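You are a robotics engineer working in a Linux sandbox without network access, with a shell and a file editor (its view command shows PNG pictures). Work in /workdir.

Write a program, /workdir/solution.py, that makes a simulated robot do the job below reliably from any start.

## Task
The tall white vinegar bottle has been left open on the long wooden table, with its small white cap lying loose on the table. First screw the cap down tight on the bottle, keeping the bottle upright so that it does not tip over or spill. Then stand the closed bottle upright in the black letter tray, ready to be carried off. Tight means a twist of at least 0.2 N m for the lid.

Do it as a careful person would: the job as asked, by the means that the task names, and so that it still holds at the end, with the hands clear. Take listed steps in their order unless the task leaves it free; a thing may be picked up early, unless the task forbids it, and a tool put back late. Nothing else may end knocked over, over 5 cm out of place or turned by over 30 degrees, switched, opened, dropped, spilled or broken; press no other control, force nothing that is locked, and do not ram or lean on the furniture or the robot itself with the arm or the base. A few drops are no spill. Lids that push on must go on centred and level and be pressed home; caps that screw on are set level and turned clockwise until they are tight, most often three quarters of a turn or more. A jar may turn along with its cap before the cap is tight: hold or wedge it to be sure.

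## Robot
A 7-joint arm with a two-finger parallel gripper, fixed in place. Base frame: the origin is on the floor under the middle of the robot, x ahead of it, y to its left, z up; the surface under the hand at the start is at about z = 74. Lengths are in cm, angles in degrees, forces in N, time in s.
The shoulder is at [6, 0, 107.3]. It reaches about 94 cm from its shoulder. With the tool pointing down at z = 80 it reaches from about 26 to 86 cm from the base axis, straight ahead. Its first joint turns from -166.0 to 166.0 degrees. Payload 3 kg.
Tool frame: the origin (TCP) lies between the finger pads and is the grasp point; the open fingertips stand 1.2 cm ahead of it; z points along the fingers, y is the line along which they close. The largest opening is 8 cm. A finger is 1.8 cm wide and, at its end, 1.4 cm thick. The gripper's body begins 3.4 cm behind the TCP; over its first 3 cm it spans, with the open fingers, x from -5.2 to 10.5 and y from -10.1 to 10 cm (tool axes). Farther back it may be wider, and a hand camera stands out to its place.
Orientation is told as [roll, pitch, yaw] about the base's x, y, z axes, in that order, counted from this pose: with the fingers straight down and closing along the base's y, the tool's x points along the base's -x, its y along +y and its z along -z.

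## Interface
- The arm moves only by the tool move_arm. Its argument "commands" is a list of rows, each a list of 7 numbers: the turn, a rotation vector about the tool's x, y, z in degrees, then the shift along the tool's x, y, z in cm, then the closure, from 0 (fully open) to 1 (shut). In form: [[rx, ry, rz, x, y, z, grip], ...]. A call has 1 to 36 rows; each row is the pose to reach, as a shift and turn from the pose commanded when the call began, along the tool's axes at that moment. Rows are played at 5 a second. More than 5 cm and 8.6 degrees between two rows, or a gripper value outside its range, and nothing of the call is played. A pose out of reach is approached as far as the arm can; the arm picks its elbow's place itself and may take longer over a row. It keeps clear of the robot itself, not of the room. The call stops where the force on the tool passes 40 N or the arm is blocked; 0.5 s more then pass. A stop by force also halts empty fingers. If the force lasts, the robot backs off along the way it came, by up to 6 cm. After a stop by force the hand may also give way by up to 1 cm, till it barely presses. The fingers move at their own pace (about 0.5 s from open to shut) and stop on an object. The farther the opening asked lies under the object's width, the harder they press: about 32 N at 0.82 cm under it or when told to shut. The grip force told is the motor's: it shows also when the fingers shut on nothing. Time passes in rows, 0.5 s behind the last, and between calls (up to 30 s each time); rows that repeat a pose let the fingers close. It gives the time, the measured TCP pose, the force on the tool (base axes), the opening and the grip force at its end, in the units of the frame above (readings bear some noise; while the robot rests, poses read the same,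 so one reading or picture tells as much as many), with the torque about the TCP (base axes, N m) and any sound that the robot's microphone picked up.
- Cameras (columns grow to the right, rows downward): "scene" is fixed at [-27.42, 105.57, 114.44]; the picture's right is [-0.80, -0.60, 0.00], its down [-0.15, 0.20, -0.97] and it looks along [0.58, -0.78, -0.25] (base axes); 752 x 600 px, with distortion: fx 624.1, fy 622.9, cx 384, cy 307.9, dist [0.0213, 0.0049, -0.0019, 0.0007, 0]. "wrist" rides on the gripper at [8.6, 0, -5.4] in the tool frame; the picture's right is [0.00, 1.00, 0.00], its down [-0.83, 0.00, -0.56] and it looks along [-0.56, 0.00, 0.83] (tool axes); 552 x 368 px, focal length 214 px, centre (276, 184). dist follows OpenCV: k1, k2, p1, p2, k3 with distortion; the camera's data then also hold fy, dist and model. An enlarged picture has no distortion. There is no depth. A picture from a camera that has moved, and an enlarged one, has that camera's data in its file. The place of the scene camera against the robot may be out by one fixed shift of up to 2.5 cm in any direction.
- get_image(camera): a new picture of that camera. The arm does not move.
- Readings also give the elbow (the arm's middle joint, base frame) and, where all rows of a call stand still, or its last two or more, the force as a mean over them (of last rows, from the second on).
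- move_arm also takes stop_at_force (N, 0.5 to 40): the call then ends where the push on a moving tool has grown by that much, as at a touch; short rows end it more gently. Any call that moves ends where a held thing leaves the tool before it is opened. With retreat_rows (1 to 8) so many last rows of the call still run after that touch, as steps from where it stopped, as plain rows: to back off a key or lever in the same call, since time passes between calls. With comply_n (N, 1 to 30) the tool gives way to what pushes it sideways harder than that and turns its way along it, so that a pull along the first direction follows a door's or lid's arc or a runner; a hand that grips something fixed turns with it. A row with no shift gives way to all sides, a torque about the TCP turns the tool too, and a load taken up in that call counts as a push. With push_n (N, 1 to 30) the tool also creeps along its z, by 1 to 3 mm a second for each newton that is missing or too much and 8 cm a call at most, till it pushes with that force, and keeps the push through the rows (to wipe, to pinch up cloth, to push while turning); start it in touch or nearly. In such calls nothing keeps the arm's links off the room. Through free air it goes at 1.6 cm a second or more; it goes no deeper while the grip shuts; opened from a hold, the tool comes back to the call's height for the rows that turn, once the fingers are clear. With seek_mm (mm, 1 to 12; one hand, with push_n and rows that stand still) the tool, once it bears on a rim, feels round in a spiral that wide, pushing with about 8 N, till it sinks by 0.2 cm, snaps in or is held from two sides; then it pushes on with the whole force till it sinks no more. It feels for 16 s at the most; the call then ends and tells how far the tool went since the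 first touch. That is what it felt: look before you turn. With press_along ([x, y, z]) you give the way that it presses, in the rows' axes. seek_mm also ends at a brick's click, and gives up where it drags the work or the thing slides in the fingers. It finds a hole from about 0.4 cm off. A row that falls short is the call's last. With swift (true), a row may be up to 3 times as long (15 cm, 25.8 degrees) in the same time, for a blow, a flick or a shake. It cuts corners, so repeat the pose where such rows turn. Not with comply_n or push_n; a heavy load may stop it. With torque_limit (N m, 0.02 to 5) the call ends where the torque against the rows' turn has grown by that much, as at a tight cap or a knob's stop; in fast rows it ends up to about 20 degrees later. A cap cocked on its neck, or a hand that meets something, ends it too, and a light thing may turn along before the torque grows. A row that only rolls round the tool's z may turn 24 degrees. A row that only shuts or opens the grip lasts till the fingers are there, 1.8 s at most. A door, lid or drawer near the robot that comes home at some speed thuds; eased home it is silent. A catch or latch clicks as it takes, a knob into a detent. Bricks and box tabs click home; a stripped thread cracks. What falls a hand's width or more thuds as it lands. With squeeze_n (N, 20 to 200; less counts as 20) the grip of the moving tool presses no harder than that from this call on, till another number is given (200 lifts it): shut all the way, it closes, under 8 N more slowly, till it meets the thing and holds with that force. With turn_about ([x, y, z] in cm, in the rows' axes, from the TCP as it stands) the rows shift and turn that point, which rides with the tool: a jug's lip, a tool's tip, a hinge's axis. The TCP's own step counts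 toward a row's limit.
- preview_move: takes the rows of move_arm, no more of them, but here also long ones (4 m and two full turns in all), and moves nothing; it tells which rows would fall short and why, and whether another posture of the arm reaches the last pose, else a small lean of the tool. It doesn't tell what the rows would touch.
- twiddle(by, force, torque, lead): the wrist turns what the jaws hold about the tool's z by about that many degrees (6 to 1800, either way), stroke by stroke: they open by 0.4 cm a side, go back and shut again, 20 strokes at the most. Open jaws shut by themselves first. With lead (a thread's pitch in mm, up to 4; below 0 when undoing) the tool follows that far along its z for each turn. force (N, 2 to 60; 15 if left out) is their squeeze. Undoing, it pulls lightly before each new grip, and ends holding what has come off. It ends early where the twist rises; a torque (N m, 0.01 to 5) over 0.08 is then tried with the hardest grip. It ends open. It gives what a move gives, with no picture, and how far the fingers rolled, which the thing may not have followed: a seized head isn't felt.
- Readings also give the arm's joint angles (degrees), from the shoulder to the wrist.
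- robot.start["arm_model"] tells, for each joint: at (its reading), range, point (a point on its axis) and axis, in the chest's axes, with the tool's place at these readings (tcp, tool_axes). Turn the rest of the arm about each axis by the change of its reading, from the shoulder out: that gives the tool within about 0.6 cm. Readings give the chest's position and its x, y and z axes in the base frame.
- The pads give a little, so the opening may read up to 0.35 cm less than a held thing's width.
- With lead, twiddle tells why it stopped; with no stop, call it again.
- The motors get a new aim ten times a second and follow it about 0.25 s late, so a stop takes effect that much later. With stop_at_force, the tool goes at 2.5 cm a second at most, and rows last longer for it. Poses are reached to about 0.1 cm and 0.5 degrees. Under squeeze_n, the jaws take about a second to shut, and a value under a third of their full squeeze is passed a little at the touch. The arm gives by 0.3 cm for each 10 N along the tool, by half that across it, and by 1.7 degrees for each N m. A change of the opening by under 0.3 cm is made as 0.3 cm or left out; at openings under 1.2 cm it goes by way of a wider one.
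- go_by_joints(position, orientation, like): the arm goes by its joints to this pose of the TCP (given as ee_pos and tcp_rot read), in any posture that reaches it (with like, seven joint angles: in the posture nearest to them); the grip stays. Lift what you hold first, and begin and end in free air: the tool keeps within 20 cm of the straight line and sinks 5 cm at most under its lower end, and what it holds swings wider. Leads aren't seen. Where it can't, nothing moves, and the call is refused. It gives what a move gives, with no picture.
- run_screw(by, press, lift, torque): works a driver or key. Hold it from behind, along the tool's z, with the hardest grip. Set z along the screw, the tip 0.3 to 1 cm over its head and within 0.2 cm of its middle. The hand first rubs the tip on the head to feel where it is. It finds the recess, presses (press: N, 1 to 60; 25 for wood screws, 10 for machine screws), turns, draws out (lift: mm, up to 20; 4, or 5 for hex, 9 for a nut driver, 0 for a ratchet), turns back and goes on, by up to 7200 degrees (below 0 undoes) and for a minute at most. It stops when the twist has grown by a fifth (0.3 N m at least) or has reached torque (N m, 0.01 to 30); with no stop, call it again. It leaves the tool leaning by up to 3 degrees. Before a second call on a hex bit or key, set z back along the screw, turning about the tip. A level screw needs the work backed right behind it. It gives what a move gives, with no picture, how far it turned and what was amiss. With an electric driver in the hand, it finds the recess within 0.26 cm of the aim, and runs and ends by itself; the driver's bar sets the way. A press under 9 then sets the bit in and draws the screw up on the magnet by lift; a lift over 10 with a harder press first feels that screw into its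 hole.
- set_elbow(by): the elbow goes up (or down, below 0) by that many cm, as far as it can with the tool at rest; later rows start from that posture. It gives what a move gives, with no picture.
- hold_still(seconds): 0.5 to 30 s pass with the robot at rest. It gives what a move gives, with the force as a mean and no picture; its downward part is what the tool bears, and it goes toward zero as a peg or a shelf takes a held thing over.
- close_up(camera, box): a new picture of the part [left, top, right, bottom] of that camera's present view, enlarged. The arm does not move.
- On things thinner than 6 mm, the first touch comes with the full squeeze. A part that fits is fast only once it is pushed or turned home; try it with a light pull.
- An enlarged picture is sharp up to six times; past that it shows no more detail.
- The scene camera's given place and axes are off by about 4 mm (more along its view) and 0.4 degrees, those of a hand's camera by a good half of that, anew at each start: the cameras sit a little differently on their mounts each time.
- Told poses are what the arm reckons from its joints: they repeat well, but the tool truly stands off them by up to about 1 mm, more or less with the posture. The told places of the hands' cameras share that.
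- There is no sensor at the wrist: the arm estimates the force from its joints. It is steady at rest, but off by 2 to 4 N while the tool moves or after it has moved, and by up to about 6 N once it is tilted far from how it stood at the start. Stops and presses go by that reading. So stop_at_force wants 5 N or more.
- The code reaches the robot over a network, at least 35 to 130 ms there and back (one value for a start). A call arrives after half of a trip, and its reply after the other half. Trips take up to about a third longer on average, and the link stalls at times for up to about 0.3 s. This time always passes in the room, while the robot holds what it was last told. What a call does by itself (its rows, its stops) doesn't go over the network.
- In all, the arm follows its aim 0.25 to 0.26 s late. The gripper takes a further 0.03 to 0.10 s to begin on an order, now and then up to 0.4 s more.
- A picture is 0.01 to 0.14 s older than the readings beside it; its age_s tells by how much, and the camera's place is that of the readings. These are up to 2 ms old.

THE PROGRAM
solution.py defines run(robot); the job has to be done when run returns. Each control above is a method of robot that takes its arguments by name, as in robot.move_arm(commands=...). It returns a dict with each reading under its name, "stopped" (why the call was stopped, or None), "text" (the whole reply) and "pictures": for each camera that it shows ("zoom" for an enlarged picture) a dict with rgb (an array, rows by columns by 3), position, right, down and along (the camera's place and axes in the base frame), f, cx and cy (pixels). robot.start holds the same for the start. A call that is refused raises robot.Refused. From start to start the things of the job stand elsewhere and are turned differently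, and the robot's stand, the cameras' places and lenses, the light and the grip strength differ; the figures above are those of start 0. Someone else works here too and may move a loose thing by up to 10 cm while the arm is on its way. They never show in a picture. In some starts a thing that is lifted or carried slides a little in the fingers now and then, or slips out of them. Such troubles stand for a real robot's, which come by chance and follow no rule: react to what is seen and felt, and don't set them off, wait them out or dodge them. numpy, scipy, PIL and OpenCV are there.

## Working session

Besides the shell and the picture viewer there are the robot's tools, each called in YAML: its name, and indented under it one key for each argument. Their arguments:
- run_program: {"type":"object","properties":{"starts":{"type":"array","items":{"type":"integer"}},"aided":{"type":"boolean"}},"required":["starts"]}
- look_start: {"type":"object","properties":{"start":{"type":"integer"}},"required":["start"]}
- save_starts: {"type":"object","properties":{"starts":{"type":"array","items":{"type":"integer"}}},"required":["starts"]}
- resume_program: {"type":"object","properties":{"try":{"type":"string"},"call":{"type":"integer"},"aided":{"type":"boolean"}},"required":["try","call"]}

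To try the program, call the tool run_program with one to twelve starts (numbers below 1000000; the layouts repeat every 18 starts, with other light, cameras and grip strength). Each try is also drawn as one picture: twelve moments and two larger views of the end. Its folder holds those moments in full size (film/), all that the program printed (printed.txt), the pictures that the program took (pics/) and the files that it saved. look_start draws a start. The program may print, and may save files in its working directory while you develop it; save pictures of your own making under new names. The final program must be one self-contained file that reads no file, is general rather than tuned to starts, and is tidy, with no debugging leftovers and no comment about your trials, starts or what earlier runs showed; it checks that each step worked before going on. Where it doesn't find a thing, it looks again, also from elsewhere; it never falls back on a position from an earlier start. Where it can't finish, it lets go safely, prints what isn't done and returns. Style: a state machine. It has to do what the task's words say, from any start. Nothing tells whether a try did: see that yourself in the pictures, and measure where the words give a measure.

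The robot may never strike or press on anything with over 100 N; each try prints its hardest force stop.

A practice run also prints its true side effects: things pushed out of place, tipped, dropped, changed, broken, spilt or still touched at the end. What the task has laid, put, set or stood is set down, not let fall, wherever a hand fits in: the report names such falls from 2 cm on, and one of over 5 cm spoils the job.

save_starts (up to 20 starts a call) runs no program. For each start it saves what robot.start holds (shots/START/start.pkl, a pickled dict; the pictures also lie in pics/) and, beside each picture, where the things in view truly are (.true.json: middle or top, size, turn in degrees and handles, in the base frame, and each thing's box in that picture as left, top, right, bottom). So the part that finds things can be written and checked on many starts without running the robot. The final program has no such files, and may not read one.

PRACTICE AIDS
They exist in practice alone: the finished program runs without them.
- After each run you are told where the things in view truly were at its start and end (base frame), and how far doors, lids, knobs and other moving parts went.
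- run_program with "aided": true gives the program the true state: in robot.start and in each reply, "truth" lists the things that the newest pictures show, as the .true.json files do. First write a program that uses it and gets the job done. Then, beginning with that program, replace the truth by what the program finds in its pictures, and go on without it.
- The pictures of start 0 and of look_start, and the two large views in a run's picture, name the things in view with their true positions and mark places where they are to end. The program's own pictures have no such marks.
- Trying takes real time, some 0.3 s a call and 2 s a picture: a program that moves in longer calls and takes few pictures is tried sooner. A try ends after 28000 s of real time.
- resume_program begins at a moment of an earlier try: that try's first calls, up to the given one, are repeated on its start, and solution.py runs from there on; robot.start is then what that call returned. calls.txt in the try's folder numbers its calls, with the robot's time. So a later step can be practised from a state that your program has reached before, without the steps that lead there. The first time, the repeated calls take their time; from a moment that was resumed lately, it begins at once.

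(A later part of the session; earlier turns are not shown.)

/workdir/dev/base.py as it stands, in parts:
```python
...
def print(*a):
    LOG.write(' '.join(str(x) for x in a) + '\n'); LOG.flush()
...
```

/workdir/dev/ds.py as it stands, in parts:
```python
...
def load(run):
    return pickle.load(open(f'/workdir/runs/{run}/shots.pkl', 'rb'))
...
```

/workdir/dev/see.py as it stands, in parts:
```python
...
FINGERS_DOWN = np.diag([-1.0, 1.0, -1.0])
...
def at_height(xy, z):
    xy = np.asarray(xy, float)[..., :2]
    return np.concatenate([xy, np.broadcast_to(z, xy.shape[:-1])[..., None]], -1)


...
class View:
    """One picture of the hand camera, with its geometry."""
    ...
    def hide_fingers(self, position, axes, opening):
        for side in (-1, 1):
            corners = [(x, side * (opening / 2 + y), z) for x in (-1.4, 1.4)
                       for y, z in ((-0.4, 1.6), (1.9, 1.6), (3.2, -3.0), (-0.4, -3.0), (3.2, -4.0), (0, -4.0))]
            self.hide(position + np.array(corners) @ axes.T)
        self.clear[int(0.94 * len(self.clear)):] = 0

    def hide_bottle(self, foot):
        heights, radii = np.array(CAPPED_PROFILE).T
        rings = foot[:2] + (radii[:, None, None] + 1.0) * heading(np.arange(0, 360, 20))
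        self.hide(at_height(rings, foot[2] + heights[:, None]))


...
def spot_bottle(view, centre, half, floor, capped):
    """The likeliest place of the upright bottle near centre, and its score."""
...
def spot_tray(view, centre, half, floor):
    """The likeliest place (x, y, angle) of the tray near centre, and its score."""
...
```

```bash
cd /workdir/dev; sed -n 420,680p act.py; cat harness.py
```

```text
        """Carry the held bottle to a place, with its foot that high over the table. True if it wasn't stopped."""
        goal = at_height(place, self.table + clearance + self.hold_height)
        return self.hand.go(goal, yaw, self.hand.lean, pace=1.5, **options)

    def carry_to(self, place, clearance, yaw):
        """Carry the closed bottle there with care, looking at it after each stop. False if anything is amiss."""
        for _ in range(3):
            arrived = self.move_bottle(place, clearance, yaw, stop_at_force=6)
            if not self.carries_well():
                return False
            if arrived:
                return True
        return False

    def stand_bottle(self):
        """Lower the held bottle until it stands, and let go of it."""
        hand = self.hand
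        if not hand.touch_down(self.rim - 2):
            raise Unfinished('nothing bears the bottle where it was to stand')
        self.bottle = hand.position[:2]
        self.release()

    def let_go(self):
        """Put down whatever the fingers hold and lift the hand clear."""
        hand = self.hand
        try:
            if hand.held_width == 2 * CAP_RADIUS and not self.capped:
                self.put_cap_back()
            elif hand.held_width:
                self.stand_bottle()
            self.rise(self.rim + 12)
        except (Unfinished, Slipped, hand.robot.Refused):
            print('Not done: the hand could not be emptied and lifted clear.')

    # ---- states

    def survey(self):
        self.search('bottle', 'cap', 'tray')
        return 'measure'

    def find_bottle(self):
        """The open bottle is not where it was: look for it and carry on."""
        self.search('bottle')
        if self.hand.held_width:
            return 'seat_cap'
        return 'find_cap' if self.calibrated else 'measure'

    def measure(self):
        """Look at the mouth from five sides to learn how the camera sits on the hand."""
        mouth, sightings = at_height(self.bottle, self.rim), []
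        self.calibrated = False
        for height, turn, lean in ((11, 0, 0), (5.5, 0, 0), (5.5, 75, 0), (6.7, 75, -25), (5.5, 150, 0)):
            self.travel(mouth + height * UP, bearing(mouth) + turn + self.retry_turn, lean)
            view, found = self.sight_mouth(mouth)
            if found is None:
                return 'find_bottle'
            sightings.append((view, found[1]))
        fit = calibrate(sightings, mouth)
        if fit is None:
            return 'find_bottle'
        self.hand.mount, mouth = fit
        self.bottle, self.table, self.calibrated = mouth[:2], mouth[2] - BOTTLE_HEIGHT, True
        return 'find_cap'

    def find_cap(self):
        self.views.clear()
        self.search('cap', 'bottle')
        return 'make_room' if self.crowds_cap(self.bottle) else 'pick_cap'

    def make_room(self):
        """Set the open bottle aside, by its neck, to where the arm can get at the cap."""
        hand = self.hand
        self.overlook(bearing(self.bottle) + 15, np.clip(reach(self.bottle) + 4, 34, 60))
        spot = self.free_spot()
        hand.open_to(self.WIDE)
        if self.hover_over_mouth(0) and self.take(at_height(self.bottle, self.rim - 0.15), 2 * NECK_RADIUS):
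            self.hold_height = hand.position[2] - self.table
            if self.lift_weighs(1.3):
                self.move_bottle(spot, 1.3, bearing(spot), stop_at_force=6)
            self.stand_bottle()
        return 'find_cap'

    def pick_cap(self):
        """Close in on the cap, looking again at each stage, and pick it up."""
        hand = self.hand
        yaw = bearing(self.cap)
        top = self.table + CAP_HEIGHT
        hand.open_to(self.WIDE)
        self.travel(at_height(self.cap + 6.5 * heading(yaw), self.rim + 7), yaw)
        for height, slack in ((self.rim + 7, 12), (top + 15, 2), (top + 6.5, 1)):
            if not hand.go(at_height(self.cap + 6.5 * heading(yaw), height), yaw):
                return 'find_cap'
            view = hand.look_closely(at_height(self.cap, top), slack + 2.5)
            place, score = spot_cap(view, self.cap, slack, self.table)
            if score < 0.7:
                return 'lay_cap'
            if np.linalg.norm(place - self.cap) > 2:
                return 'find_cap'
            self.cap = place
        self.cap, _, _ = trace_circle(view, view.pale, self.cap, top, CAP_RADIUS, 0.3)
        face, rim, _ = cap_paleness(view, self.cap, self.table)
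        self.fallen = face < 0.75 * rim
        if self.fallen:
            return 'make_room' if self.crowds_cap(self.bottle) else 'turn_cap'
        if not self.take(at_height(self.cap, top - 0.22), 2 * CAP_RADIUS):
            return 'find_cap'
        self.cap_in_hand = hand.axes.T @ (at_height(self.cap, top) - hand.position) * (1, 0, 1)
        hand.go(hand.position + 4 * UP, pace=2)
        return 'seat_cap'

    def turn_cap(self):
        """The cap lies open side up: stand it on its edge with one swing, and lay it over with a second."""
        if self.swing_cap(CAP_HEIGHT / 2, bearing(self.cap), 50, -35):
            view = self.hand.look_closely(at_height(self.cap, self.table), 5)
            if spot_cap(view, self.cap, 3, self.table)[1] < 0.7:
                self.swing_cap(CAP_RADIUS, bearing(self.cap), 50, -25)
        self.fallen = False
        return 'find_cap'

    def lay_cap(self):
        """No cap lies flat where one was seen. If it stands on its edge there, lay it over, either way up."""
        for height in (25, 12):
            view = self.hand.look_closely(at_height(self.cap, self.table + CAP_RADIUS), 6)
            found = spot_standing_cap(view, self.cap, self.table)
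            if found is None:
                return 'find_cap'
            self.cap, axis = found
            self.fallen, outward = True, bearing(self.cap)
            if self.crowds_cap(self.bottle):
                return 'make_room'
            self.hand.go(at_height(self.cap + 8.6 * heading(outward), self.table + height), outward)
        self.swing_cap(CAP_RADIUS, outward + (axis - outward + 90) % 180 - 90, 0, 50)
        return 'find_cap'

    def seat_cap(self):
        """Set the cap level on the neck, where it sinks below the rim.

        If it doesn't clearly sink, the rim's height is felt beside the middle and places nearby are tried.
        """
        hand = self.hand
        if not self.hover_over_mouth(160):
            return 'find_bottle'
        yaw = hand.yaw
        on_rim = at_height(self.bottle, self.rim + CAP_HEIGHT) - tool_axes(yaw) @ self.cap_in_hand
        beside = 0.6 * heading(yaw + 90)
        nearby = [*(0.11 * heading(np.arange(0, 360, 60))), *(0.2 * heading(np.arange(30, 360, 60)))]
        sunk, clear = on_rim[2] - 0.6, on_rim[2] + 1.5
        for aside in [(0, 0), beside, (0, 0), *nearby]:
            hand.settle(at_height(on_rim[:2] + aside, clear), yaw)
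            if not hand.touch_down(on_rim[2] - 2.5):
                return 'find_bottle'
            if aside is beside:
                sunk, clear = hand.position[2] - 0.5, hand.position[2] + 0.3
            elif hand.position[2] < sunk:
                return 'run_down'
            hand.shift((clear - hand.position[2]) * UP)
        return 'put_cap_back'

    def put_cap_back(self):
        """Lay the cap where it was, to begin afresh."""
        hand = self.hand
        self.travel(at_height(self.cap, self.rim + 7), bearing(self.cap))
        if not (hand.go(at_height(self.cap, self.table + 4.5)) and hand.touch_down(self.table)):
            raise Unfinished('the cap cannot be put back')
        self.release()
        return 'measure'

    def run_down(self):
        """Turn the cap down its thread, as far as it runs freely."""
        hand = self.hand
        hand.stay(3, push_n=8)
        level = hand.position[2]
        for _ in range(2):
            hand.roll(130, 8, push_n=8)
        hand.stay(6, push_n=1)
        self.bottle = hand.position[:2]
        if level - hand.position[2] < 0.15 and not self.cap_is_fast():
            return 'seat_cap'
        self.capped = True
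        self.release()
        return 'tighten'

    def tighten(self):
        """The bottle would turn along with its cap, so the fingertips press it onto the table while they turn."""
        hand = self.hand
        hand.open_to(2.3)
        if not self.hover_over_top(100):
            return 'review'
        hand.settle(at_height(self.bottle, self.top + FINGERTIP + 0.6))
        if not hand.touch_down(self.top + FINGERTIP - 0.8):
            return 'review'
        give = at_height(-0.008 * heading(bearing(self.bottle)), -0.036)
        load = 0.0
        for _ in range(3):
            step = self.PRESS - hand.force[2]
            load += step
            hand.shift(step * give, pace=0.2)
        yaw = hand.yaw
        twist = self.feel_twist()
        hand.shift(-load * give)
        hand.shift(1.5 * UP)
        hand.go(hand.position, yaw)
        self.tight = twist - self.feel_twist() >= self.TIGHT
        return 'review' if self.tight else 'tighten'

    def review(self):
        """Look where the closed bottle and the tray stand, and choose what is left to do."""
        self.search('bottle', 'tray')
        self.placed = self.outside_tray(self.bottle) < -BOTTLE_RADIUS - 1
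        if not self.tight:
            return 'tighten'
        return 'done' if self.placed and np.linalg.norm(self.bottle - self.spot_in_tray()) < 4 else 'lift_bottle'

    def lift_bottle(self):
        """Lift the bottle by its cap, with the hand leaning so that it reaches far into the tray."""
        lean = -np.clip(20 + 3 * (reach(self.spot_in_tray()) - self.EASY_REACH), 20, 33)
        if not (self.hover_over_top(0, lean)
                and self.take(at_height(self.bottle, self.top - self.GRIP_DEPTH), 2 * CAP_RADIUS, lean)):
            return 'review'
        self.tight = self.lift_weighs(self.LOW)
        return 'carry' if self.tight and self.carries_well() else 'set_down'

    def carry(self):
        """Carry the bottle into the tray. If anything is amiss, stand it down early, but not on the tray's edge."""
        hand = self.hand
        for place, clearance, yaw in self.way_to_tray():
            if self.carry_to(place, clearance, yaw):
                continue
            for _ in range(3):
                if abs(self.outside_tray(hand.position[:2])) < BOTTLE_RADIUS + 0.5:
                    hand.shift(UP)
                    hand.go(at_height(place, hand.position[2]), yaw, hand.lean, pace=1.5, stop_at_force=6)
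            break
        return 'set_down'

    def set_down(self):
        self.stand_bottle()
        return 'review'

    def recover(self):
        """Something has slipped out of the fingers: get clear, then look where it is."""
        place = self.hand.position[:2]
        self.release()
        if self.capped:
            self.bottle = place
            return 'review'
        over_neck = np.linalg.norm(place - self.bottle) < CAP_RADIUS
        return 'regrip_cap' if over_neck and self.hand.lost_width == 2 * CAP_RADIUS else 'find_cap'

    def regrip_cap(self):
        """Where the cap has fallen onto the neck and hides the mouth, take hold of it there."""
        if self.hover_over_mouth(160) or not self.take(at_height(self.bottle, self.top), 2 * CAP_RADIUS):
            return 'find_cap'
        return 'run_down' if self.cap_is_fast() else 'seat_cap'


def run(robot):
    Job(robot).run()


import pickle, traceback, builtins
np.set_printoptions(precision=2, suppress=True, linewidth=200)
LOG = open('log.txt', 'w'); JOINTS = []
def log(*a):
    LOG.write(' '.join(str(x) for x in a) + '\n'); LOG.flush()
class Spy:
    def __init__(s, robot):
        s.r = robot; s.start = robot.start; s.Refused = robot.Refused; s.truth = {}; s.n = 0; s.shots = []; s.last = robot.start; s.state = ''; s.job = None
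        s.eat(robot.start)
    def eat(s, rep):
        s.fresh = set()
        for t in rep.get('truth') or []:
            if t['name'] in ('white vinegar bottle', 'lid', 'outgoing tray'):
                s.truth[t['name']] = t; s.fresh.add(t['name'])
    def brief(s):
        out = ''
        for k, n in (('white vinegar bottle', 'B'), ('lid', 'L'), ('outgoing tray', 'T')):
            if k in s.fresh: t = s.truth[k]; out += f" {n}{t['centre']} y{t['yaw']:.0f} t{t['tilt']}"
        if {'lid', 'white vinegar bottle'} <= s.fresh: out += f" rel {s.rel():.0f}"
        return out
    def rel(s): return (s.truth['lid']['yaw'] - s.truth['white vinegar bottle']['yaw'] + 180) % 360 - 180
    def __getattr__(s, name):
        f = getattr(s.r, name)
        def call(**kw):
            s.n += 1
            rep = f(**kw); s.eat(rep)
            if 'ee_pos' in rep:
                s.last = rep; JOINTS.append((s.n, s.state, rep['joint angles'], rep['elbow'], rep['ee_pos']))
                opts = {k: v for k, v in kw.items() if k != 'commands'}
                extra = [l for l in rep['text'].split('\n') if 'sound' in l or 'heard' in l or 'thud' in l or 'click' in l]
                log(f"  {s.n} t={rep['t']} n={len(kw.get('commands', []))} {opts or ''} p={rep['ee_pos']} r={rep['tcp_rot']} F={rep['force']} Mz={rep['moment'][2]} o={rep['opening']} g={rep['grip_force']} q7={rep['joint angles'][6]}", (rep['stopped'] or '')[:110], *extra)
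            else:
                log(f"  {s.n} {name}", s.brief())
                s.shots.append(dict(n=s.n, state=s.state, name=name, pic=list(rep['pictures'].values())[0], last={k: s.last[k] for k in ('ee_pos', 'tcp_rot', 'opening')}, told=s.job.hand.camera if s.job else None, mount=s.job.hand.mount if s.job else None, table=s.job.table if s.job else None, truth=rep.get('truth')))
            return rep
        return call
STATES = 'survey find_bottle measure find_cap make_room pick_cap turn_cap lay_cap seat_cap put_cap_back run_down tighten review lift_bottle carry set_down recover regrip_cap let_go'.split()
HELPERS = 'feel_twist carries_well lift_weighs cap_is_fast way_to_tray overlook hover_over_top'.split()
def spy_job(robot, cls=Job):
    spy = Spy(robot); job = cls(spy); job.spy = spy; spy.job = job; job.path = []; job.twists = []
    for n in STATES:
        def wrap(n=n, f=getattr(job, n)):
            spy.state = n; log('STATE', n); job.path.append(n)
            r = f()
            log('  END', n, '->', r, 'bottle', job.bottle, 'cap', job.cap, 'tray', job.tray, 'table', round(job.table, 2))
            return r
        setattr(job, n, wrap)
    def go(position, *a, f=job.hand.go, **k):
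        r = f(position, *a, **k); d = np.linalg.norm(job.hand.position - position)
        if d > 0.6: log('  SHORT', round(d, 1), r, job.hand.stopped)
        return r
    job.hand.go = go
    for n in HELPERS:
        def wrap(*a, n=n, f=getattr(job, n)):
            r = f(*a)
            if n == 'feel_twist': job.twists.append(r)
            log('  HELP', n, f'{r} slide {job.hold_height - CAPPED_HEIGHT + job.GRIP_DEPTH:.2f}' if n == 'carries_well' else r)
            return r
        setattr(job, n, wrap)
    return job
def drive(job):
    try:
        job.run()
    except Exception:
        log(traceback.format_exc()); print('CRASH', traceback.format_exc()[-300:])
    print(' '.join(job.path).replace('survey measure find_cap ', '').replace('pick_cap seat_cap run_down tighten review', 'CAP').replace('lift_bottle carry set_down review', 'PUT'), np.round(np.array(job.twists[::2]) - job.twists[1::2], 2))
    pickle.dump(JOINTS, open('joints.pkl', 'wb'))
    pickle.dump(job.spy.shots, open('shots.pkl', 'wb'))
def run(robot):
    drive(spy_job(robot))
```

```bash
cd /workdir/dev; cat t_edge.py; cat inject2.py; cat chk.py; ls ../runs | tail -15; ls ../runs/036_start97
```

```text
import pickle,sys
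exec(open('see.py').read())
for run in sys.argv[1:]:
  for s in pickle.load(open(f'/workdir/runs/{run}/shots.pkl','rb')):
    t=[t for t in s['truth'] or [] if t['name']=='lid']
    if s['name']=='close_up' and t and 60<t[0]['tilt']<120 and s['state'] in('pick_cap','lay_cap'):
        v=View(s['pic'],s['told'],s['mount']); c=np.array(t[0]['centre'][:2])
        grid = square_grid(c, 5, 0.1); P=v.sample(v.pale, at_height(grid, s['table'] + CAP_RADIUS))
        pts=grid[P>0.2].astype(np.float32)
        print(run,s['n'],s['last']['ee_pos'],c,t[0]['yaw'],spot_standing_cap(v,c+0.5,s['table']),np.round(cv2.minAreaRect(pts)[1],2),np.round([np.median(P),P.max()],2),round(spot_cap(v,c,3,s['table'])[1],2))

def run(robot):
    job = spy_job(robot)
    g0 = job.survey
    L = {0: (12, 34), 3: (28, 30), 9: (18, 34), 12: (26, 45), 13: (17, 38), 16: (25, 34), 1: (30, 36), 7: (68, 28)}
    CASE = {0: (-19, -15), 3: (-19, -15), 12: (-19.2, -15), 7: (-19.5, -15), 9: (-18.5, -14.7), 13: (-18.7, -14.5), 16: (-14.5,), 1: (-19, -14.5)}
    def survey():
        r = g0(); job.k = min(L, key=lambda k: np.linalg.norm(np.array(L[k]) - job.bottle)); print(job.k, CASE[job.k]); job.todo = list(CASE[job.k]); return r
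    job.survey = survey
    c0 = job.carry_to
    def carry_to(place, clearance, yaw):
        if clearance > 2.5 and job.outside_tray(place) < 0 and job.todo:
            h = job.hand
            along = (place - job.tray[:2]) @ job.tray_axes[1]
            job.move_bottle(place + (job.todo.pop(0) - along) * job.tray_axes[1], clearance, yaw, stop_at_force=6)
            h.look(); log('INJECT')
            on = h.axes.T @ at_height(job.tray_axes[1], 0)
            job.spy.move_arm(commands=[[0, 0, 0, *map(float, on * k), 1 - 4.1 / 8] for k in (0.3, 0.6, 0.9, 0.9)] + [[0, 0, 0, *map(float, on * 0.9), 1.0]] * 1)
            h.stay(1)
            job.carries_well()
            return False
        return c0(place, clearance, yaw)
    job.carry_to = carry_to
    drive(job)
import sys,glob,re
for d in sorted(glob.glob(f'/workdir/runs/{sys.argv[1]}_*')):
    L=open(d+'/log.txt').read().split('\n')
    st='';seat=None;out=[];tilt=0
    for l in L:
        if l.startswith('STATE'): st=l.split()[1]
        m=re.search(r'rel (-?\d+)',l)
        for t in re.findall(r'B\[[^\]]*\] y-?\d+ t(\d+)',l): tilt=max(tilt,int(t))
        if m:
            r=int(m.group(1))
            if st=='seat_cap': seat=r
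            elif st in('tighten','review','lift_bottle') and seat is not None:
                v=(seat-r)%360
                if not out or abs(out[-1]-v)>1: out.append(v)
    snd=[l.split()[0] for l in L if 'thud' in l or 'sound' in l]
    print(d[-8:],out,'tilt',tilt,'sounds',snd)
035_start84
035_start85
035_start86
036_start87
036_start88
036_start89
036_start90
036_start91
036_start92
036_start93
036_start94
036_start95
036_start96
036_start97
036_start98
calls.txt
film
film.png
joints.pkl
log.txt
pics
printed.txt
shots.pkl
solution.py
```

```bash
cd /workdir/dev; grep -n -A45 "STATE pick_cap" ../runs/036_start97/log.txt | cut -c1-260 | head -120; grep -h "table" ../runs/03[56]*/log.txt | grep "END measure" | sed 's/.*table//' | tr '\n' ' '
```

```text
78:STATE pick_cap
79-  54 t=103.2 n=3  p=[63.19, 8.86, 123.62] r=[-0.1, 20.4, 8.9] F=[-1.0, -0.9, 0.4] Mz=0.08 o=6.5 g=0.1 q7=-0.5 
80-  55 t=105.8 n=10  p=[59.82, 24.1, 106.06] r=[0.2, -0.3, 24.1] F=[0.1, -1.9, 1.3] Mz=-0.14 o=6.5 g=0.0 q7=0.4 
81-  56 t=107.1 n=3  p=[59.81, 24.0, 105.98] r=[-0.2, 0.0, 24.1] F=[0.4, -1.1, 1.3] Mz=-0.01 o=6.5 g=0.0 q7=0.6 
82-  57 close_up  B[71.0, 10.2, 86.6] y-78 t0 L[53.7, 21.2, 74.8] y-45 t0 T[36.1, 79.2, 77.0] y-45 t0 rel 33
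83-  58 t=109.3 n=7  p=[59.74, 23.66, 90.3] r=[-0.2, 0.0, 24.1] F=[0.6, -1.5, 0.6] Mz=-0.11 o=6.5 g=0.1 q7=1.6 
84-  59 close_up  B[71.0, 10.2, 86.6] y-78 t0 L[53.7, 21.2, 74.8] y-45 t0 T[36.1, 79.2, 77.0] y-45 t0 rel 33
85-  60 t=111.1 n=5  p=[59.63, 23.63, 81.79] r=[0.1, 0.4, 23.6] F=[0.2, -1.0, 0.7] Mz=0.16 o=6.5 g=0.0 q7=2.6 
86-  61 close_up  B[71.0, 10.2, 86.6] y-78 t0 L[53.7, 21.2, 74.8] y-45 t0 T[36.1, 79.2, 77.0] y-45 t0 rel 33
87-  62 t=112.7 n=4  p=[53.6, 21.0, 77.84] r=[0.2, -0.3, 23.6] F=[0.9, -1.6, 0.5] Mz=0.02 o=6.5 g=0.0 q7=3.4 
88-  63 t=114.6 n=6  p=[53.6, 21.09, 75.23] r=[-0.1, 0.1, 23.7] F=[-0.7, -1.8, 2.8] Mz=-0.1 o=6.47 g=0.1 q7=4.1 
89-  64 t=115.8 n=3  p=[53.61, 21.12, 75.23] r=[0.0, 0.0, 23.7] F=[-1.1, -1.7, 4.9] Mz=-0.11 o=6.47 g=0.0 q7=4.1 
90-  65 t=117.1 n=3  p=[53.69, 21.03, 75.23] r=[0.0, -0.1, 23.7] F=[-1.6, -0.7, 9.1] Mz=-0.04 o=6.47 g=0.1 q7=3.9 
91-  66 t=118.4 n=3  p=[53.7, 21.04, 75.23] r=[0.0, -0.1, 23.7] F=[-1.0, -1.3, 11.5] Mz=-0.08 o=6.47 g=0.0 q7=4.0 
92-  67 t=120.0 n=3  p=[53.67, 21.06, 75.23] r=[0.0, -0.2, 23.7] F=[-1.3, -0.8, 11.9] Mz=-0.12 o=3.5 g=25.1 q7=4.0 
93-  68 t=121.7 n=5  p=[53.5, 21.01, 78.76] r=[0.3, 0.1, 23.7] F=[0.5, -0.7, -0.5] Mz=-0.06 o=0.0 g=19.8 q7=1.6 stopped in row 5: the held thing left the tool; the commanded pose is now the measured one
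94-STATE recover
95-  69 t=123.3 n=3  p=[53.51, 21.0, 78.76] r=[0.3, 0.1, 23.7] F=[0.3, -0.6, -0.3] Mz=-0.06 o=6.47 g=0.0 q7=1.6 
96-  70 t=126.4 n=12 {'stop_at_force': 7} p=[53.45, 21.05, 82.29] r=[0.3, 0.1, 23.7] F=[-0.1, -1.5, -1.0] Mz=0.04 o=6.47 g=0.1 q7=1.4 
97-  END recover -> find_cap bottle [71.1  10.14] cap [53.61 21.05] tray [36.38 79.83 45.34] table 73.71
98-STATE find_cap
99-  71 t=129.0 n=10  p=[53.5, 21.02, 104.98] r=[0.0, 0.3, 23.7] F=[0.5, -0.9, -0.8] Mz=-0.25 o=6.47 g=0.0 q7=0.0 
100-  72 t=131.5 n=9  p=[46.28, 17.81, 123.7] r=[-0.1, 19.9, 23.8] F=[0.5, -0.4, 0.2] Mz=-0.11 o=6.47 g=0.0 q7=-0.4 
101-  73 get_image  B[71.0, 10.2, 86.6] y-78 t0 T[36.1, 79.2, 77.0] y-45 t0
102-  HELP overlook {'cap', 'tray'}
103-  74 t=134.9 n=9  p=[63.17, 8.87, 123.66] r=[0.3, 19.9, 8.9] F=[0.0, 0.6, 0.1] Mz=0.15 o=6.47 g=0.0 q7=-0.5 
104-  75 get_image  B[71.0, 10.2, 86.6] y-78 t0 T[36.1, 79.2, 77.0] y-45 t0
105-  HELP overlook {'bottle', 'cap'}
106-  END find_cap -> pick_cap bottle [71.17 10.17] cap [54.33 20.86] tray [36.41 79.92 45.39] table 73.71
107:STATE pick_cap
108-  76 t=136.9 n=3  p=[63.16, 8.88, 123.66] r=[0.3, 19.9, 8.9] F=[0.3, 0.7, 0.4] Mz=0.14 o=6.47 g=0.0 q7=-0.5 
109-  77 t=139.6 n=10  p=[60.25, 23.41, 105.99] r=[-0.1, 0.3, 23.4] F=[0.5, -1.3, 0.7] Mz=-0.17 o=6.47 g=0.0 q7=0.6 
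110-  78 t=140.8 n=3  p=[60.33, 23.42, 105.97] r=[-0.1, -0.3, 23.3] F=[1.1, -1.1, 0.4] Mz=-0.13 o=6.47 g=0.0 q7=0.6 
111-  79 close_up  B[71.0, 10.2, 86.6] y-78 t0 L[54.1, 20.8, 74.8] y-43 t0 T[36.1, 79.2, 77.0] y-45 t0 rel 35
112-  80 t=143.1 n=7  p=[59.91, 23.13, 90.35] r=[-0.1, 0.1, 23.3] F=[-0.2, 0.0, 1.0] Mz=0.0 o=6.47 g=0.2 q7=1.6 
113-  81 close_up  B[71.0, 10.2, 86.6] y-78 t0 L[54.1, 20.8, 74.8] y-43 t0 T[36.1, 79.2, 77.0] y-45 t0 rel 35
114-  82 t=145.1 n=5  p=[59.94, 23.29, 81.81] r=[0.3, -0.1, 23.5] F=[0.6, -0.4, 1.8] Mz=0.0 o=6.47 g=0.1 q7=1.2 
115-  83 close_up  B[71.0, 10.2, 86.6] y-78 t0 L[54.1, 20.8, 74.8] y-43 t0 T[36.1, 79.2, 77.0] y-45 t0 rel 35
116-  84 t=146.7 n=4  p=[54.03, 20.6, 77.97] r=[-0.1, 0.2, 23.4] F=[0.7, -0.1, -0.1] Mz=-0.12 o=6.47 g=0.0 q7=2.0 
117-  85 t=148.5 n=6  p=[54.06, 20.6, 75.24] r=[0.0, 0.1, 23.5] F=[-1.7, -1.0, 6.2] Mz=0.03 o=6.45 g=0.0 q7=2.2 
118-  86 t=149.8 n=3  p=[54.07, 20.63, 75.23] r=[0.0, -0.2, 23.5] F=[-0.6, -0.6, 10.7] Mz=0.0 o=6.45 g=0.1 q7=2.2 
119-  87 t=151.1 n=3  p=[54.07, 20.63, 75.23] r=[0.0, -0.2, 23.5] F=[-1.3, -0.9, 12.7] Mz=0.01 o=6.45 g=0.0 q7=2.2 
120-  88 t=152.3 n=3  p=[54.07, 20.62, 75.23] r=[0.0, -0.1, 23.1] F=[1.3, -1.0, 14.2] Mz=0.05 o=6.45 g=0.0 q7=2.5 
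121-  89 t=153.2 n=3  p=[54.09, 20.72, 75.24] r=[0.0, -0.2, 23.2] F=[0.6, -0.6, 1.3] Mz=-0.03 o=4.88 g=0.0 q7=2.5 stopped in row 1: the force on the tool passed its limit at 40 N (the readings are from after the stop); the c
122-  90 t=154.7 n=3  p=[54.1, 20.62, 75.25] r=[0.0, -0.2, 23.2] F=[0.3, -1.0, 1.1] Mz=0.08 o=6.45 g=0.1 q7=2.4 
123-  91 t=157.8 n=12 {'stop_at_force': 7} p=[54.08, 20.68, 78.73] r=[0.0, -0.3, 23.2] F=[0.7, -0.6, -0.9] Mz=-0.22 o=6.45 g=0.0 q7=2.2 
124-  END pick_cap -> find_cap bottle [71.17 10.17] cap [54.01 20.59] tray [36.41 79.92 45.39] table 73.71
125-STATE find_cap
126-  92 t=160.7 n=11  p=[54.01, 20.65, 105.02] r=[0.0, -0.3, 23.2] F=[0.7, -1.6, 1.0] Mz=0.05 o=6.45 g=0.0 q7=-0.1 
127-  93 t=163.1 n=9  p=[46.62, 17.44, 123.66] r=[0.1, 20.1, 23.2] F=[0.8, -0.3, -0.2] Mz=-0.17 o=6.45 g=0.1 q7=-0.4 
128-  94 get_image  B[71.0, 10.2, 86.6] y-78 t0 T[36.1, 79.2, 77.0] y-45 t0
129-  HELP overlook {'cap', 'tray'}
130-  95 t=166.5 n=9  p=[63.21, 8.91, 123.73] r=[0.0, 19.8, 9.1] F=[0.1, -0.2, 0.7] Mz=0.15 o=6.45 g=0.2 q7=-0.6 
131-  96 get_image  B[71.0, 10.2, 86.6] y-78 t0 T[36.1, 79.2, 77.0] y-45 t0
132-  HELP overlook {'bottle', 'cap'}
133-  END find_cap -> pick_cap bottle [71.11 10.11] cap [54.11 20.9 ] tray [36.41 79.78 46.16] table 73.71
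134:STATE pick_cap
135-  97 t=168.6 n=3  p=[63.2, 8.93, 123.74] r=[0.0, 19.7, 9.1] F=[0.0, -0.5, 0.5] Mz=0.14 o=6.45 g=0.0 q7=-0.6 
136-  98 t=171.2 n=10  p=[60.17, 23.5, 106.02] r=[0.0, 0.4, 23.3] F=[0.3, -0.3, 0.2] Mz=0.02 o=6.45 g=0.1 q7=0.8 
137-  99 t=172.5 n=3  p=[60.13, 23.47, 106.02] r=[0.1, -0.3, 23.2] F=[1.2, -0.9, 0.3] Mz=0.1 o=6.45 g=0.1 q7=0.7 
138-  100 close_up  B[71.0, 10.2, 86.6] y-78 t0 L[54.1, 20.8, 74.8] y-43 t0 T[36.1, 79.2, 77.0] y-45 t0 rel 35
139-  101 t=174.8 n=7  p=[60.01, 23.41, 90.36] r=[0.1, -0.1, 23.7] F=[-0.4, -0.9, 0.6] Mz=-0.06 o=6.45 g=0.1 q7=1.4 
140-  102 close_up  B[71.0, 10.2, 86.6] y-78 t0 L[54.1, 20.8, 74.8] y-43 t0 T[36.1, 79.2, 77.0] y-45 t0 rel 35
141-  103 t=176.6 n=5  p=[59.94, 23.28, 81.79] r=[-0.3, 0.1, 23.7] F=[0.8, -1.4, 0.9] Mz=-0.15 o=6.45 g=0.0 q7=1.8 
142-  104 close_up  B[71.0, 10.2, 86.6] y-78 t0 L[54.1, 20.8, 74.8] y-43 t0 T[36.1, 79.2, 77.0] y-45 t0 rel 35
143-  105 t=178.2 n=4  p=[54.03, 20.7, 77.95] r=[0.1, -0.2, 23.7] F=[1.2, -1.1, 0.9] Mz=-0.06 o=6.45 g=0.0 q7=1.8 
144-  106 t=180.0 n=6  p=[54.05, 20.7, 75.23] r=[0.0, -0.2, 23.7] F=[-2.0, -2.7, 8.7] Mz=-0.19 o=6.45 g=0.1 q7=2.2 
145-  107 t=181.3 n=3  p=[54.08, 20.71, 75.24] r=[0.0, 0.2, 23.7] F=[-0.6, -1.6, 9.8] Mz=-0.1 o=6.45 g=0.0 q7=2.2 
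146-  108 t=182.6 n=3  p=[54.07, 20.71, 75.23] r=[0.0, -0.1, 23.7] F=[-1.3, -2.2, 12.6] Mz=-0.03 o=6.45 g=0.0 q7=2.2 
147-  109 t=183.8 n=3  p=[54.07, 20.71, 75.23] r=[0.0, -0.1, 23.7] F=[1.4, -0.9, 13.7] Mz=-0.03 o=6.45 g=0.0 q7=2.2 
148-  110 t=184.7 n=3  p=[54.08, 20.74, 75.25] r=[-0.1, 0.1, 23.5] F=[-0.5, -2.1, 1.0] Mz=-0.05 o=5.78 g=0.0 q7=2.4 stopped in row 1: the force on the tool passed its limit at 40 N (the readings are from after the stop); the c
149-  111 t=186.4 n=3  p=[54.09, 20.73, 75.24] r=[0.0, 0.1, 23.5] F=[-0.5, -1.5, 0.9] Mz=0.06 o=6.47 g=0.0 q7=2.4 
150-  112 t=189.4 n=12 {'stop_at_force': 7} p=[54.04, 20.72, 78.74] r=[0.0, 0.1, 23.5] F=[0.5, -0.9, -0.7] Mz=-0.22 o=6.47 g=0.0 q7=2.1 
151-  END pick_cap -> find_cap bottle [71.11 10.11] cap [54.01 20.66] tray [36.41 79.78 46.16] table 73.71
152-STATE find_cap
153-  113 t=192.2 n=11  p=[54.05, 20.78, 105.03] r=[0.0, 0.1, 23.5] F=[0.8, -1.2, -0.6] Mz=-0.2 o=6.47 g=0.1 q7=-0.3 
154-  114 t=194.7 n=9  p=[46.73, 17.4, 123.73] r=[-0.1, 20.2, 23.6] F=[0.5, -0.8, 1.0] Mz=-0.17 o=6.47 g=0.0 q7=-0.8 
155-  115 get_image  B[71.0, 10.2, 86.6] y-78 t0 T[36.1, 79.2, 77.0] y-45 t0
156-  HELP overlook {'cap', 'tray'}
157-  116 t=198.2 n=9  p=[63.17, 8.84, 123.61] r=[0.2, 20.0, 8.6] F=[0.6, 0.0, 0.8] Mz=0.01 o=6.47 g=0.1 q7=-0.1 
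158-  117 get_image  B[71.0, 10.2, 86.6] y-78 t0 T[36.1, 79.2, 77.0] y-45 t0
159-  HELP overlook {'bottle', 'cap'}
160-  END find_cap -> pick_cap bottle [71.17 10.14] cap [54.33 20.57] tray [36.34 79.84 45.49] table 73.71
161:STATE pick_cap
162-  118 t=200.3 n=3  p=[63.16, 8.84, 123.63] r=[0.2, 20.0, 8.6] F=[0.3, 0.0, 1.0] Mz=0.06 o=6.47 g=0.0 q7=-0.2 
163-  119 t=203.0 n=10  p=[60.29, 23.09, 106.06] r=[-0.1, 0.0, 23.4] F=[0.7, -1.7, 1.7] Mz=-0.09 o=6.47 g=0.0 q7=0.3 
164-  120 t=204.2 n=3  p=[60.29, 23.11, 105.98] r=[-0.1, 0.0, 22.8] F=[0.1, -1.5, 1.5] Mz=-0.23 o=6.47 g=0.0 q7=0.8 
165-  121 close_up  B[71.0, 10.2, 86.6] y-78 t0 L[54.2, 20.6, 74.8] y-43 t0 T[36.1, 79.2, 77.0] y-45 t0 rel 35
166-  122 t=206.4 n=7  p=[60.28, 23.15, 90.27] r=[0.3, 0.0, 23.3] F=[1.5, -0.4, 1.0] Mz=0.04 o=6.47 g=0.0 q7=1.2 
167-  123 close_up  B[71.0, 10.2, 86.6] y-78 t0 L[54.2, 20.6, 74.8] y-43 t0 T[36.1, 79.2, 77.0] y-45 t0 rel 35
168-  124 t=208.3 n=5  p=[60.3, 22.93, 81.9] r=[-0.2, -0.1, 22.8] F=[0.7, -0.3, 0.7] Mz=-0.08 o=6.47 g=0.1 q7=2.1 
169-  125 close_up  B[71.0, 10.2, 86.6] y-78 t0 L[54.2, 20.6, 74.8] y-43 t0 T[36.1, 79.2, 77.0] y-45 t0 rel 35
170-  126 t=209.9 n=4  p=[54.19, 20.46, 77.88] r=[-0.2, -0.2, 22.8] F=[1.9, -0.3, 1.3] Mz=-0.04 o=6.47 g=0.1 q7=2.9 
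171-  127 t=211.8 n=6  p=[54.24, 20.44, 75.25] r=[0.0, 0.2, 22.7] F=[-0.1, -1.1, 4.8] Mz=-0.02 o=6.45 g=0.2 q7=2.8 
172-  128 t=213.3 n=3  p=[54.26, 20.4, 75.24] r=[0.0, 0.0, 22.7] F=[0.8, -2.6, 5.7] Mz=0.03 o=3.5 g=25.1 q7=2.8 
173-  129 t=215.0 n=5  p=[54.19, 20.42, 79.07] r=[0.2, 0.2, 22.7] F=[1.2, -1.1, -0.8] Mz=-0.06 o=3.5 g=25.0 q7=2.3 
174-  END pick_cap -> seat_cap bottle [71.17 10.14] cap [54.23 20.44] tray [36.34 79.84 45.49] table 73.71
175-STATE seat_cap
176-  130 t=217.8 n=11  p=[54.21, 20.46, 105.04] r=[0.2, 0.2, 22.7] F=[0.5, -1.1, -0.5] Mz=-0.05 o=3.5 g=24.6 q7=-0.1 
177-  131 t=224.7 n=31  p=[71.16, 10.2, 111.02] r=[0.2, 0.2, 168.9] F=[-0.2, -0.6, 0.0] Mz=-0.25 o=3.5 g=24.9 q7=-158.5 
178-  132 close_up  B[71.0, 10.2, 86.6] y-78 t0 L[71.0, 10.3, 110.6] y103 t0 T[36.1, 79.2, 77.0] y-45 t0 rel -179
179-  133 t=226.8 n=4  p=[71.16, 10.09, 105.54] r=[0.1, -0.3, 168.9] F=[1.0, -0.6, 0.3] Mz=-0.07 o=3.5 g=24.9 q7=-158.5 
180-  134 close_up  B[71.0, 10.2, 86.6] y-78 t0 L[71.0, 10.2, 105.1] y103 t1 T[36.1, 79.2, 77.0] y-45 t0 rel -179
181-  135 t=229.2 n=7  p=[71.07, 10.14, 102.01] r=[-0.3, 0.3, 168.9] F=[0.1, -0.8, 1.9] Mz=0.18 o=3.5 g=24.9 q7=-158.4 
182-  136 t=231.7 n=16 {'stop_at_force': 6} p=[71.11, 10.17, 100.53] r=[-0.3, 0.6, 168.9] F=[0.6, -0.3, 0.9] Mz=-0.05 o=3.5 g=25.2 q7=-158.9 stopped in row 9: the force on the tool changed by as much as was asked; the commanded pose now lies on the ro
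183-  137 t=233.7 n=10 {'stop_at_force': 6} p=[71.07, 10.21, 99.6] r=[0.0, 0.0, 168.9] F=[2.6, -1.7, 1.5] Mz=0.08 o=3.5 g=25.0 q7=-158.7 stopped in row 7: the force on the tool changed by as much as was asked; the commanded pose now lies on the ro
184-  138 t=235.0 n=7 {'stop_at_force': 6} p=[71.08, 10.21, 99.6] r=[0.1, 0.0, 168.9] F=[1.5, -1.4, 0.5] Mz=-0.04 o=3.5 g=25.3 q7=-158.6 stopped in row 3: the force on the tool changed by as much as was asked; the commanded pose now lies on the ro
185-  END seat_cap -> run_down bottle [71.06 10.13] cap [54.23 20.44] tray [36.34 79.84 45.49] table 73.71
186-STATE run_down
187-  139 t=236.5 n=3 {'push_n': 8} p=[71.03, 10.12, 99.61] r=[0.0, 0.3, 168.9] F=[1.9, -0.3, 9.2] Mz=0.11 o=3.5 g=24.8 q7=-158.7 
188-  140 t=240.5 n=17 {'push_n': 8} p=[70.97, 10.14, 99.47] r=[0.2, -0.3, 38.8] F=[-1.5, -1.7, 8.0] Mz=-0.04 o=3.5 g=25.2 q7=-33.5 
189-  141 t=244.6 n=17 {'push_n': 8} p=[71.1, 10.08, 99.34] r=[0.5, -0.1, -91.0] F=[3.5, -1.9, 7.7] Mz=-0.11 o=3.5 g=25.1 q7=91.2 
190-  142 t=246.4 n=6 {'push_n': 1} p=[71.08, 10.13, 99.36] r=[0.7, 0.1, -91.0] F=[2.6, -2.2, 1.2] Mz=-0.17 o=3.5 g=24.7 q7=91.2 
191-  143 t=247.9 n=3  p=[71.0, 10.15, 99.34] r=[0.3, 0.2, -91.0] F=[0.8, -1.1, 0.1] Mz=-0.16 o=6.5 g=0.1 q7=91.1 
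192-  144 t=250.9 n=12 {'stop_at_force': 7} p=[71.04, 10.16, 102.91] r=[0.3, 0.2, -91.0] F=[0.5, -1.7, -0.7] Mz=-0.06 o=6.5 g=0.1 q7=92.0 
193-  END run_down -> tighten bottle [71.08 10.13] cap [54.23 20.44] tray [36.34 79.84 45.49] table 73.71
194-STATE tighten
195-  145 t=252.4 n=3  p=[71.04, 10.16, 102.92] r=[0.3, 0.2, -91.0] F=[0.5, -1.6, -0.9] Mz=-0.06 o=2.33 g=0.1 q7=92.0 
196-  146 t=253.6 n=3  p=[71.05, 10.16, 104.97] r=[-0.3, -0.1, -91.0] F=[0.7, -1.3, -0.6] Mz=0.09 o=2.33 g=0.0 q7=92.6 
197-  147 t=258.5 n=21  p=[71.05, 10.12, 105.18] r=[0.1, -0.2, 8.7] F=[1.0, -0.7, 0.3] Mz=-0.05 o=2.33 g=0.0 q7=-3.4 
 73.98  74.0  74.03  73.99  73.98  74.08  74.17  74.1  74.14  73.88  73.95  74.08  74.04  74.04  74.08  74.02  73.92  73.98  73.95  74.11  73.88  74.07  73.71  74.17 
```

```bash
cd /workdir/dev; cat > t_tray97.py <<'E'
import pickle,sys
exec(open('see.py').read())
np.set_printoptions(precision=1,suppress=True)
for run in sys.argv[1:]:
  for s in pickle.load(open(f'/workdir/runs/{run}/shots.pkl','rb')):
    if s['name']=='get_image' and s['last']['ee_pos'][2]>120:
        v=View(s['pic'],s['told'],s['mount']); p=np.array(s['last']['ee_pos'])
        ax=Rotation.from_euler('xyz', s['last']['tcp_rot'], degrees=True).as_matrix() @ FINGERS_DOWN
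        v.hide_fingers(p,ax,s['last']['opening'])
        T=[t for t in s['truth'] if t['name']=='outgoing tray']
        b,bs=spot_bottle(v,p,55,s['table'],s['state']=='review')
        if bs>0.78: v.hide_bottle(at_height(b,s['table']))
        t,ts=spot_tray(v,p,60,s['table'])
        print(s['n'],s['state'],p,b,round(bs,2),t,round(ts,2),T and (T[0]['centre'],T[0]['yaw']))
E
python t_tray97.py 036_start97
```

```text
2 survey [ 45.5  -6.1 124. ] [68.5 27.7] 0.91 None 0.0 ([36.1, 79.2, 77.0], -45.0)
4 survey [ 45.6  -6.1 124. ] [68.4 27.8] 0.91 None 0.0 ([36.1, 79.2, 77.0], -45.0)
6 survey [ 61.3  -8.6 124. ] [68.4 27.7] 0.92 None 0.0 ([36.1, 79.2, 77.0], -45.0)
8 survey [ 44.4  11.1 124.1] [68.6 27.8] 0.91 [36.2 79.4 45. ] 0.74 ([36.1, 79.2, 77.0], -45.0)
10 survey [ 59.8  15.7 124. ] [68.6 27.9] 0.96 [36.1 79.4 44.2] 0.67 ([36.1, 79.2, 77.0], -45.0)
12 survey [ 39.3 -22.2 124.1] [ 19.1 -21.2] 0.56 None 0.0 ([36.1, 79.2, 77.0], -45.0)
14 survey [ 52.6 -31.2 124. ] [78.2  2.2] 0.48 None 0.0 ([36.1, 79.2, 77.0], -45.0)
16 survey [ 36.   26.3 123.8] [55.6 48. ] 0.51 [36.5 79.3 43.1] 0.46 ([36.1, 79.2, 77.0], -45.0)
18 survey [ 48.1  36.9 124. ] [68.7 27.5] 0.94 [36.4 78.9 44. ] 0.83 ([36.1, 79.2, 77.0], -45.0)
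31 find_cap [ 46.7  17.9 123.7] [68.8 27.8] 0.96 [36.3 79.9 45.9] 0.96 ([36.1, 79.2, 77.0], -45.0)
33 make_room [ 52.7  37.7 123.7] [68.6 27.5] 0.97 [36.2 79.2 44.6] 0.98 ([36.1, 79.2, 77.0], -45.0)
51 find_cap [ 46.5  18.1 123.6] [28.2  3.1] 0.52 [36.4 79.8 45.3] 0.92 ([36.1, 79.2, 77.0], -45.0)
53 find_cap [ 63.2   8.8 123.6] [71.1 10.1] 0.99 None 0.0 ([36.1, 79.2, 77.0], -45.0)
73 find_cap [ 46.3  17.8 123.7] [28.   2.9] 0.54 [36.4 79.9 45.4] 0.96 ([36.1, 79.2, 77.0], -45.0)
75 find_cap [ 63.2   8.9 123.7] [71.2 10.2] 0.99 None 0.0 ([36.1, 79.2, 77.0], -45.0)
94 find_cap [ 46.6  17.4 123.7] [26.9  1.9] 0.54 [36.4 79.8 46.2] 0.94 ([36.1, 79.2, 77.0], -45.0)
96 find_cap [ 63.2   8.9 123.7] [71.1 10.1] 0.99 None 0.0 ([36.1, 79.2, 77.0], -45.0)
115 find_cap [ 46.7  17.4 123.7] [27.1  2. ] 0.55 [36.3 79.8 45.5] 0.94 ([36.1, 79.2, 77.0], -45.0)
117 find_cap [ 63.2   8.8 123.6] [71.2 10.1] 0.99 None 0.0 ([36.1, 79.2, 77.0], -45.0)
188 review [ 63.3   8.8 123.7] [71.2 10. ] 1.0 None 0.0 ([36.1, 79.2, 77.0], -45.0)
190 review [ 27.4  56.2 123.7] [42.7 61.2] 0.63 [36.4 79.2 43.9] 0.97 ([36.1, 79.2, 77.0], -45.0)
209 review [ 53.7  17.5 123.8] [61.4 20. ] 0.99 [36.3 79.8 43.5] 0.82 ([36.1, 79.2, 77.0], -45.0)
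239 review [ 27.   56.3 123.9] [34.6 76.1] 0.99 [  34.9  113.9 -136.8] 0.24 ([36.1, 79.2, 77.0], -45.0)
241 review [ 27.3  56.1 123.6] [34.5 76. ] 0.99 [  33.5  110.8 -130.6] 0.18 ([36.1, 79.2, 77.0], -45.0)
243 review [ 20.2  37.3 123.7] [34.5 76.1] 0.72 [  20.6   89.8 -107.9] 0.35 ([36.1, 79.2, 77.0], -45.0)
245 review [ 25.9  52.4 123.7] [34.6 76.1] 0.98 [ 30.7  79.5 -45.9] 0.56 ([36.1, 79.2, 77.0], -45.0)
247 review [  3.1  39.9 123.7] [47.1 67.7] 0.62 [-20.6  62.  -39.9] 0.41 ([36.1, 79.2, 77.0], -45.0)
249 review [  1.9  55.8 123.7] [34.9 75.9] 0.83 [-10.9  66.9  47.5] 0.52 ([36.1, 79.2, 77.0], -45.0)
251 review [ 34.6  28.  123.6] [57.6 55.9] 0.54 [ 31.5  79.2 132.1] 0.39 ([36.1, 79.2, 77.0], -45.0)
253 review [ 46.1  39.1 123.8] [34.1 76.2] 0.96 [ 30.5  79.3 -45.5] 0.51 ([36.1, 79.2, 77.0], -45.0)
256 review [ 43.7  13.2 123.6] [27.2  0.5] 0.5 [ 36.5  79.9 225.9] 0.72 ([36.1, 79.2, 77.0], -45.0)
258 review [ 58.9  18.5 123.6] [54.9 52.9] 0.51 [36.1 79.7 43.6] 0.74 ([36.1, 79.2, 77.0], -45.0)
260 review [ 45.7  -4.1 123.7] [25.6 -9.2] 0.5 None 0.0 ([36.1, 79.2, 77.0], -45.0)
262 review [ 61.7  -5.7 123.7] [89.9 33.2] 0.54 None 0.0 ([36.1, 79.2, 77.0], -45.0)
```

```bash
cd /workdir/dev; cat > v9.py <<'E'
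import pickle,sys
exec(open('see.py').read())
ims=[]
for s in pickle.load(open(f'/workdir/runs/036_start97/shots.pkl','rb')):
    if s['n'] in (190,239,245,253):
        v=View(s['pic'],s['told'],s['mount']); p=np.array(s['last']['ee_pos'])
        ax=Rotation.from_euler('xyz', s['last']['tcp_rot'], degrees=True).as_matrix() @ FINGERS_DOWN
        v.hide_fingers(p,ax,s['last']['opening'])
        if s['n']>200: v.hide_bottle(np.array([34.5,76.1,s['table']]))
        g=(np.clip(v.bright,0,1)*255).astype(np.uint8)
        k=(np.clip((0.48-v.bright)/0.15,0,1)*v.clear*255).astype(np.uint8)
        ims.append(np.hstack([s['pic']['rgb'],np.dstack([k]*3)])); print(v.white_level)
cv2.imwrite('u1.png',np.vstack(ims)[...,::-1])
E
python v9.py
```

```text
171.0
175.0
183.0
167.0
```

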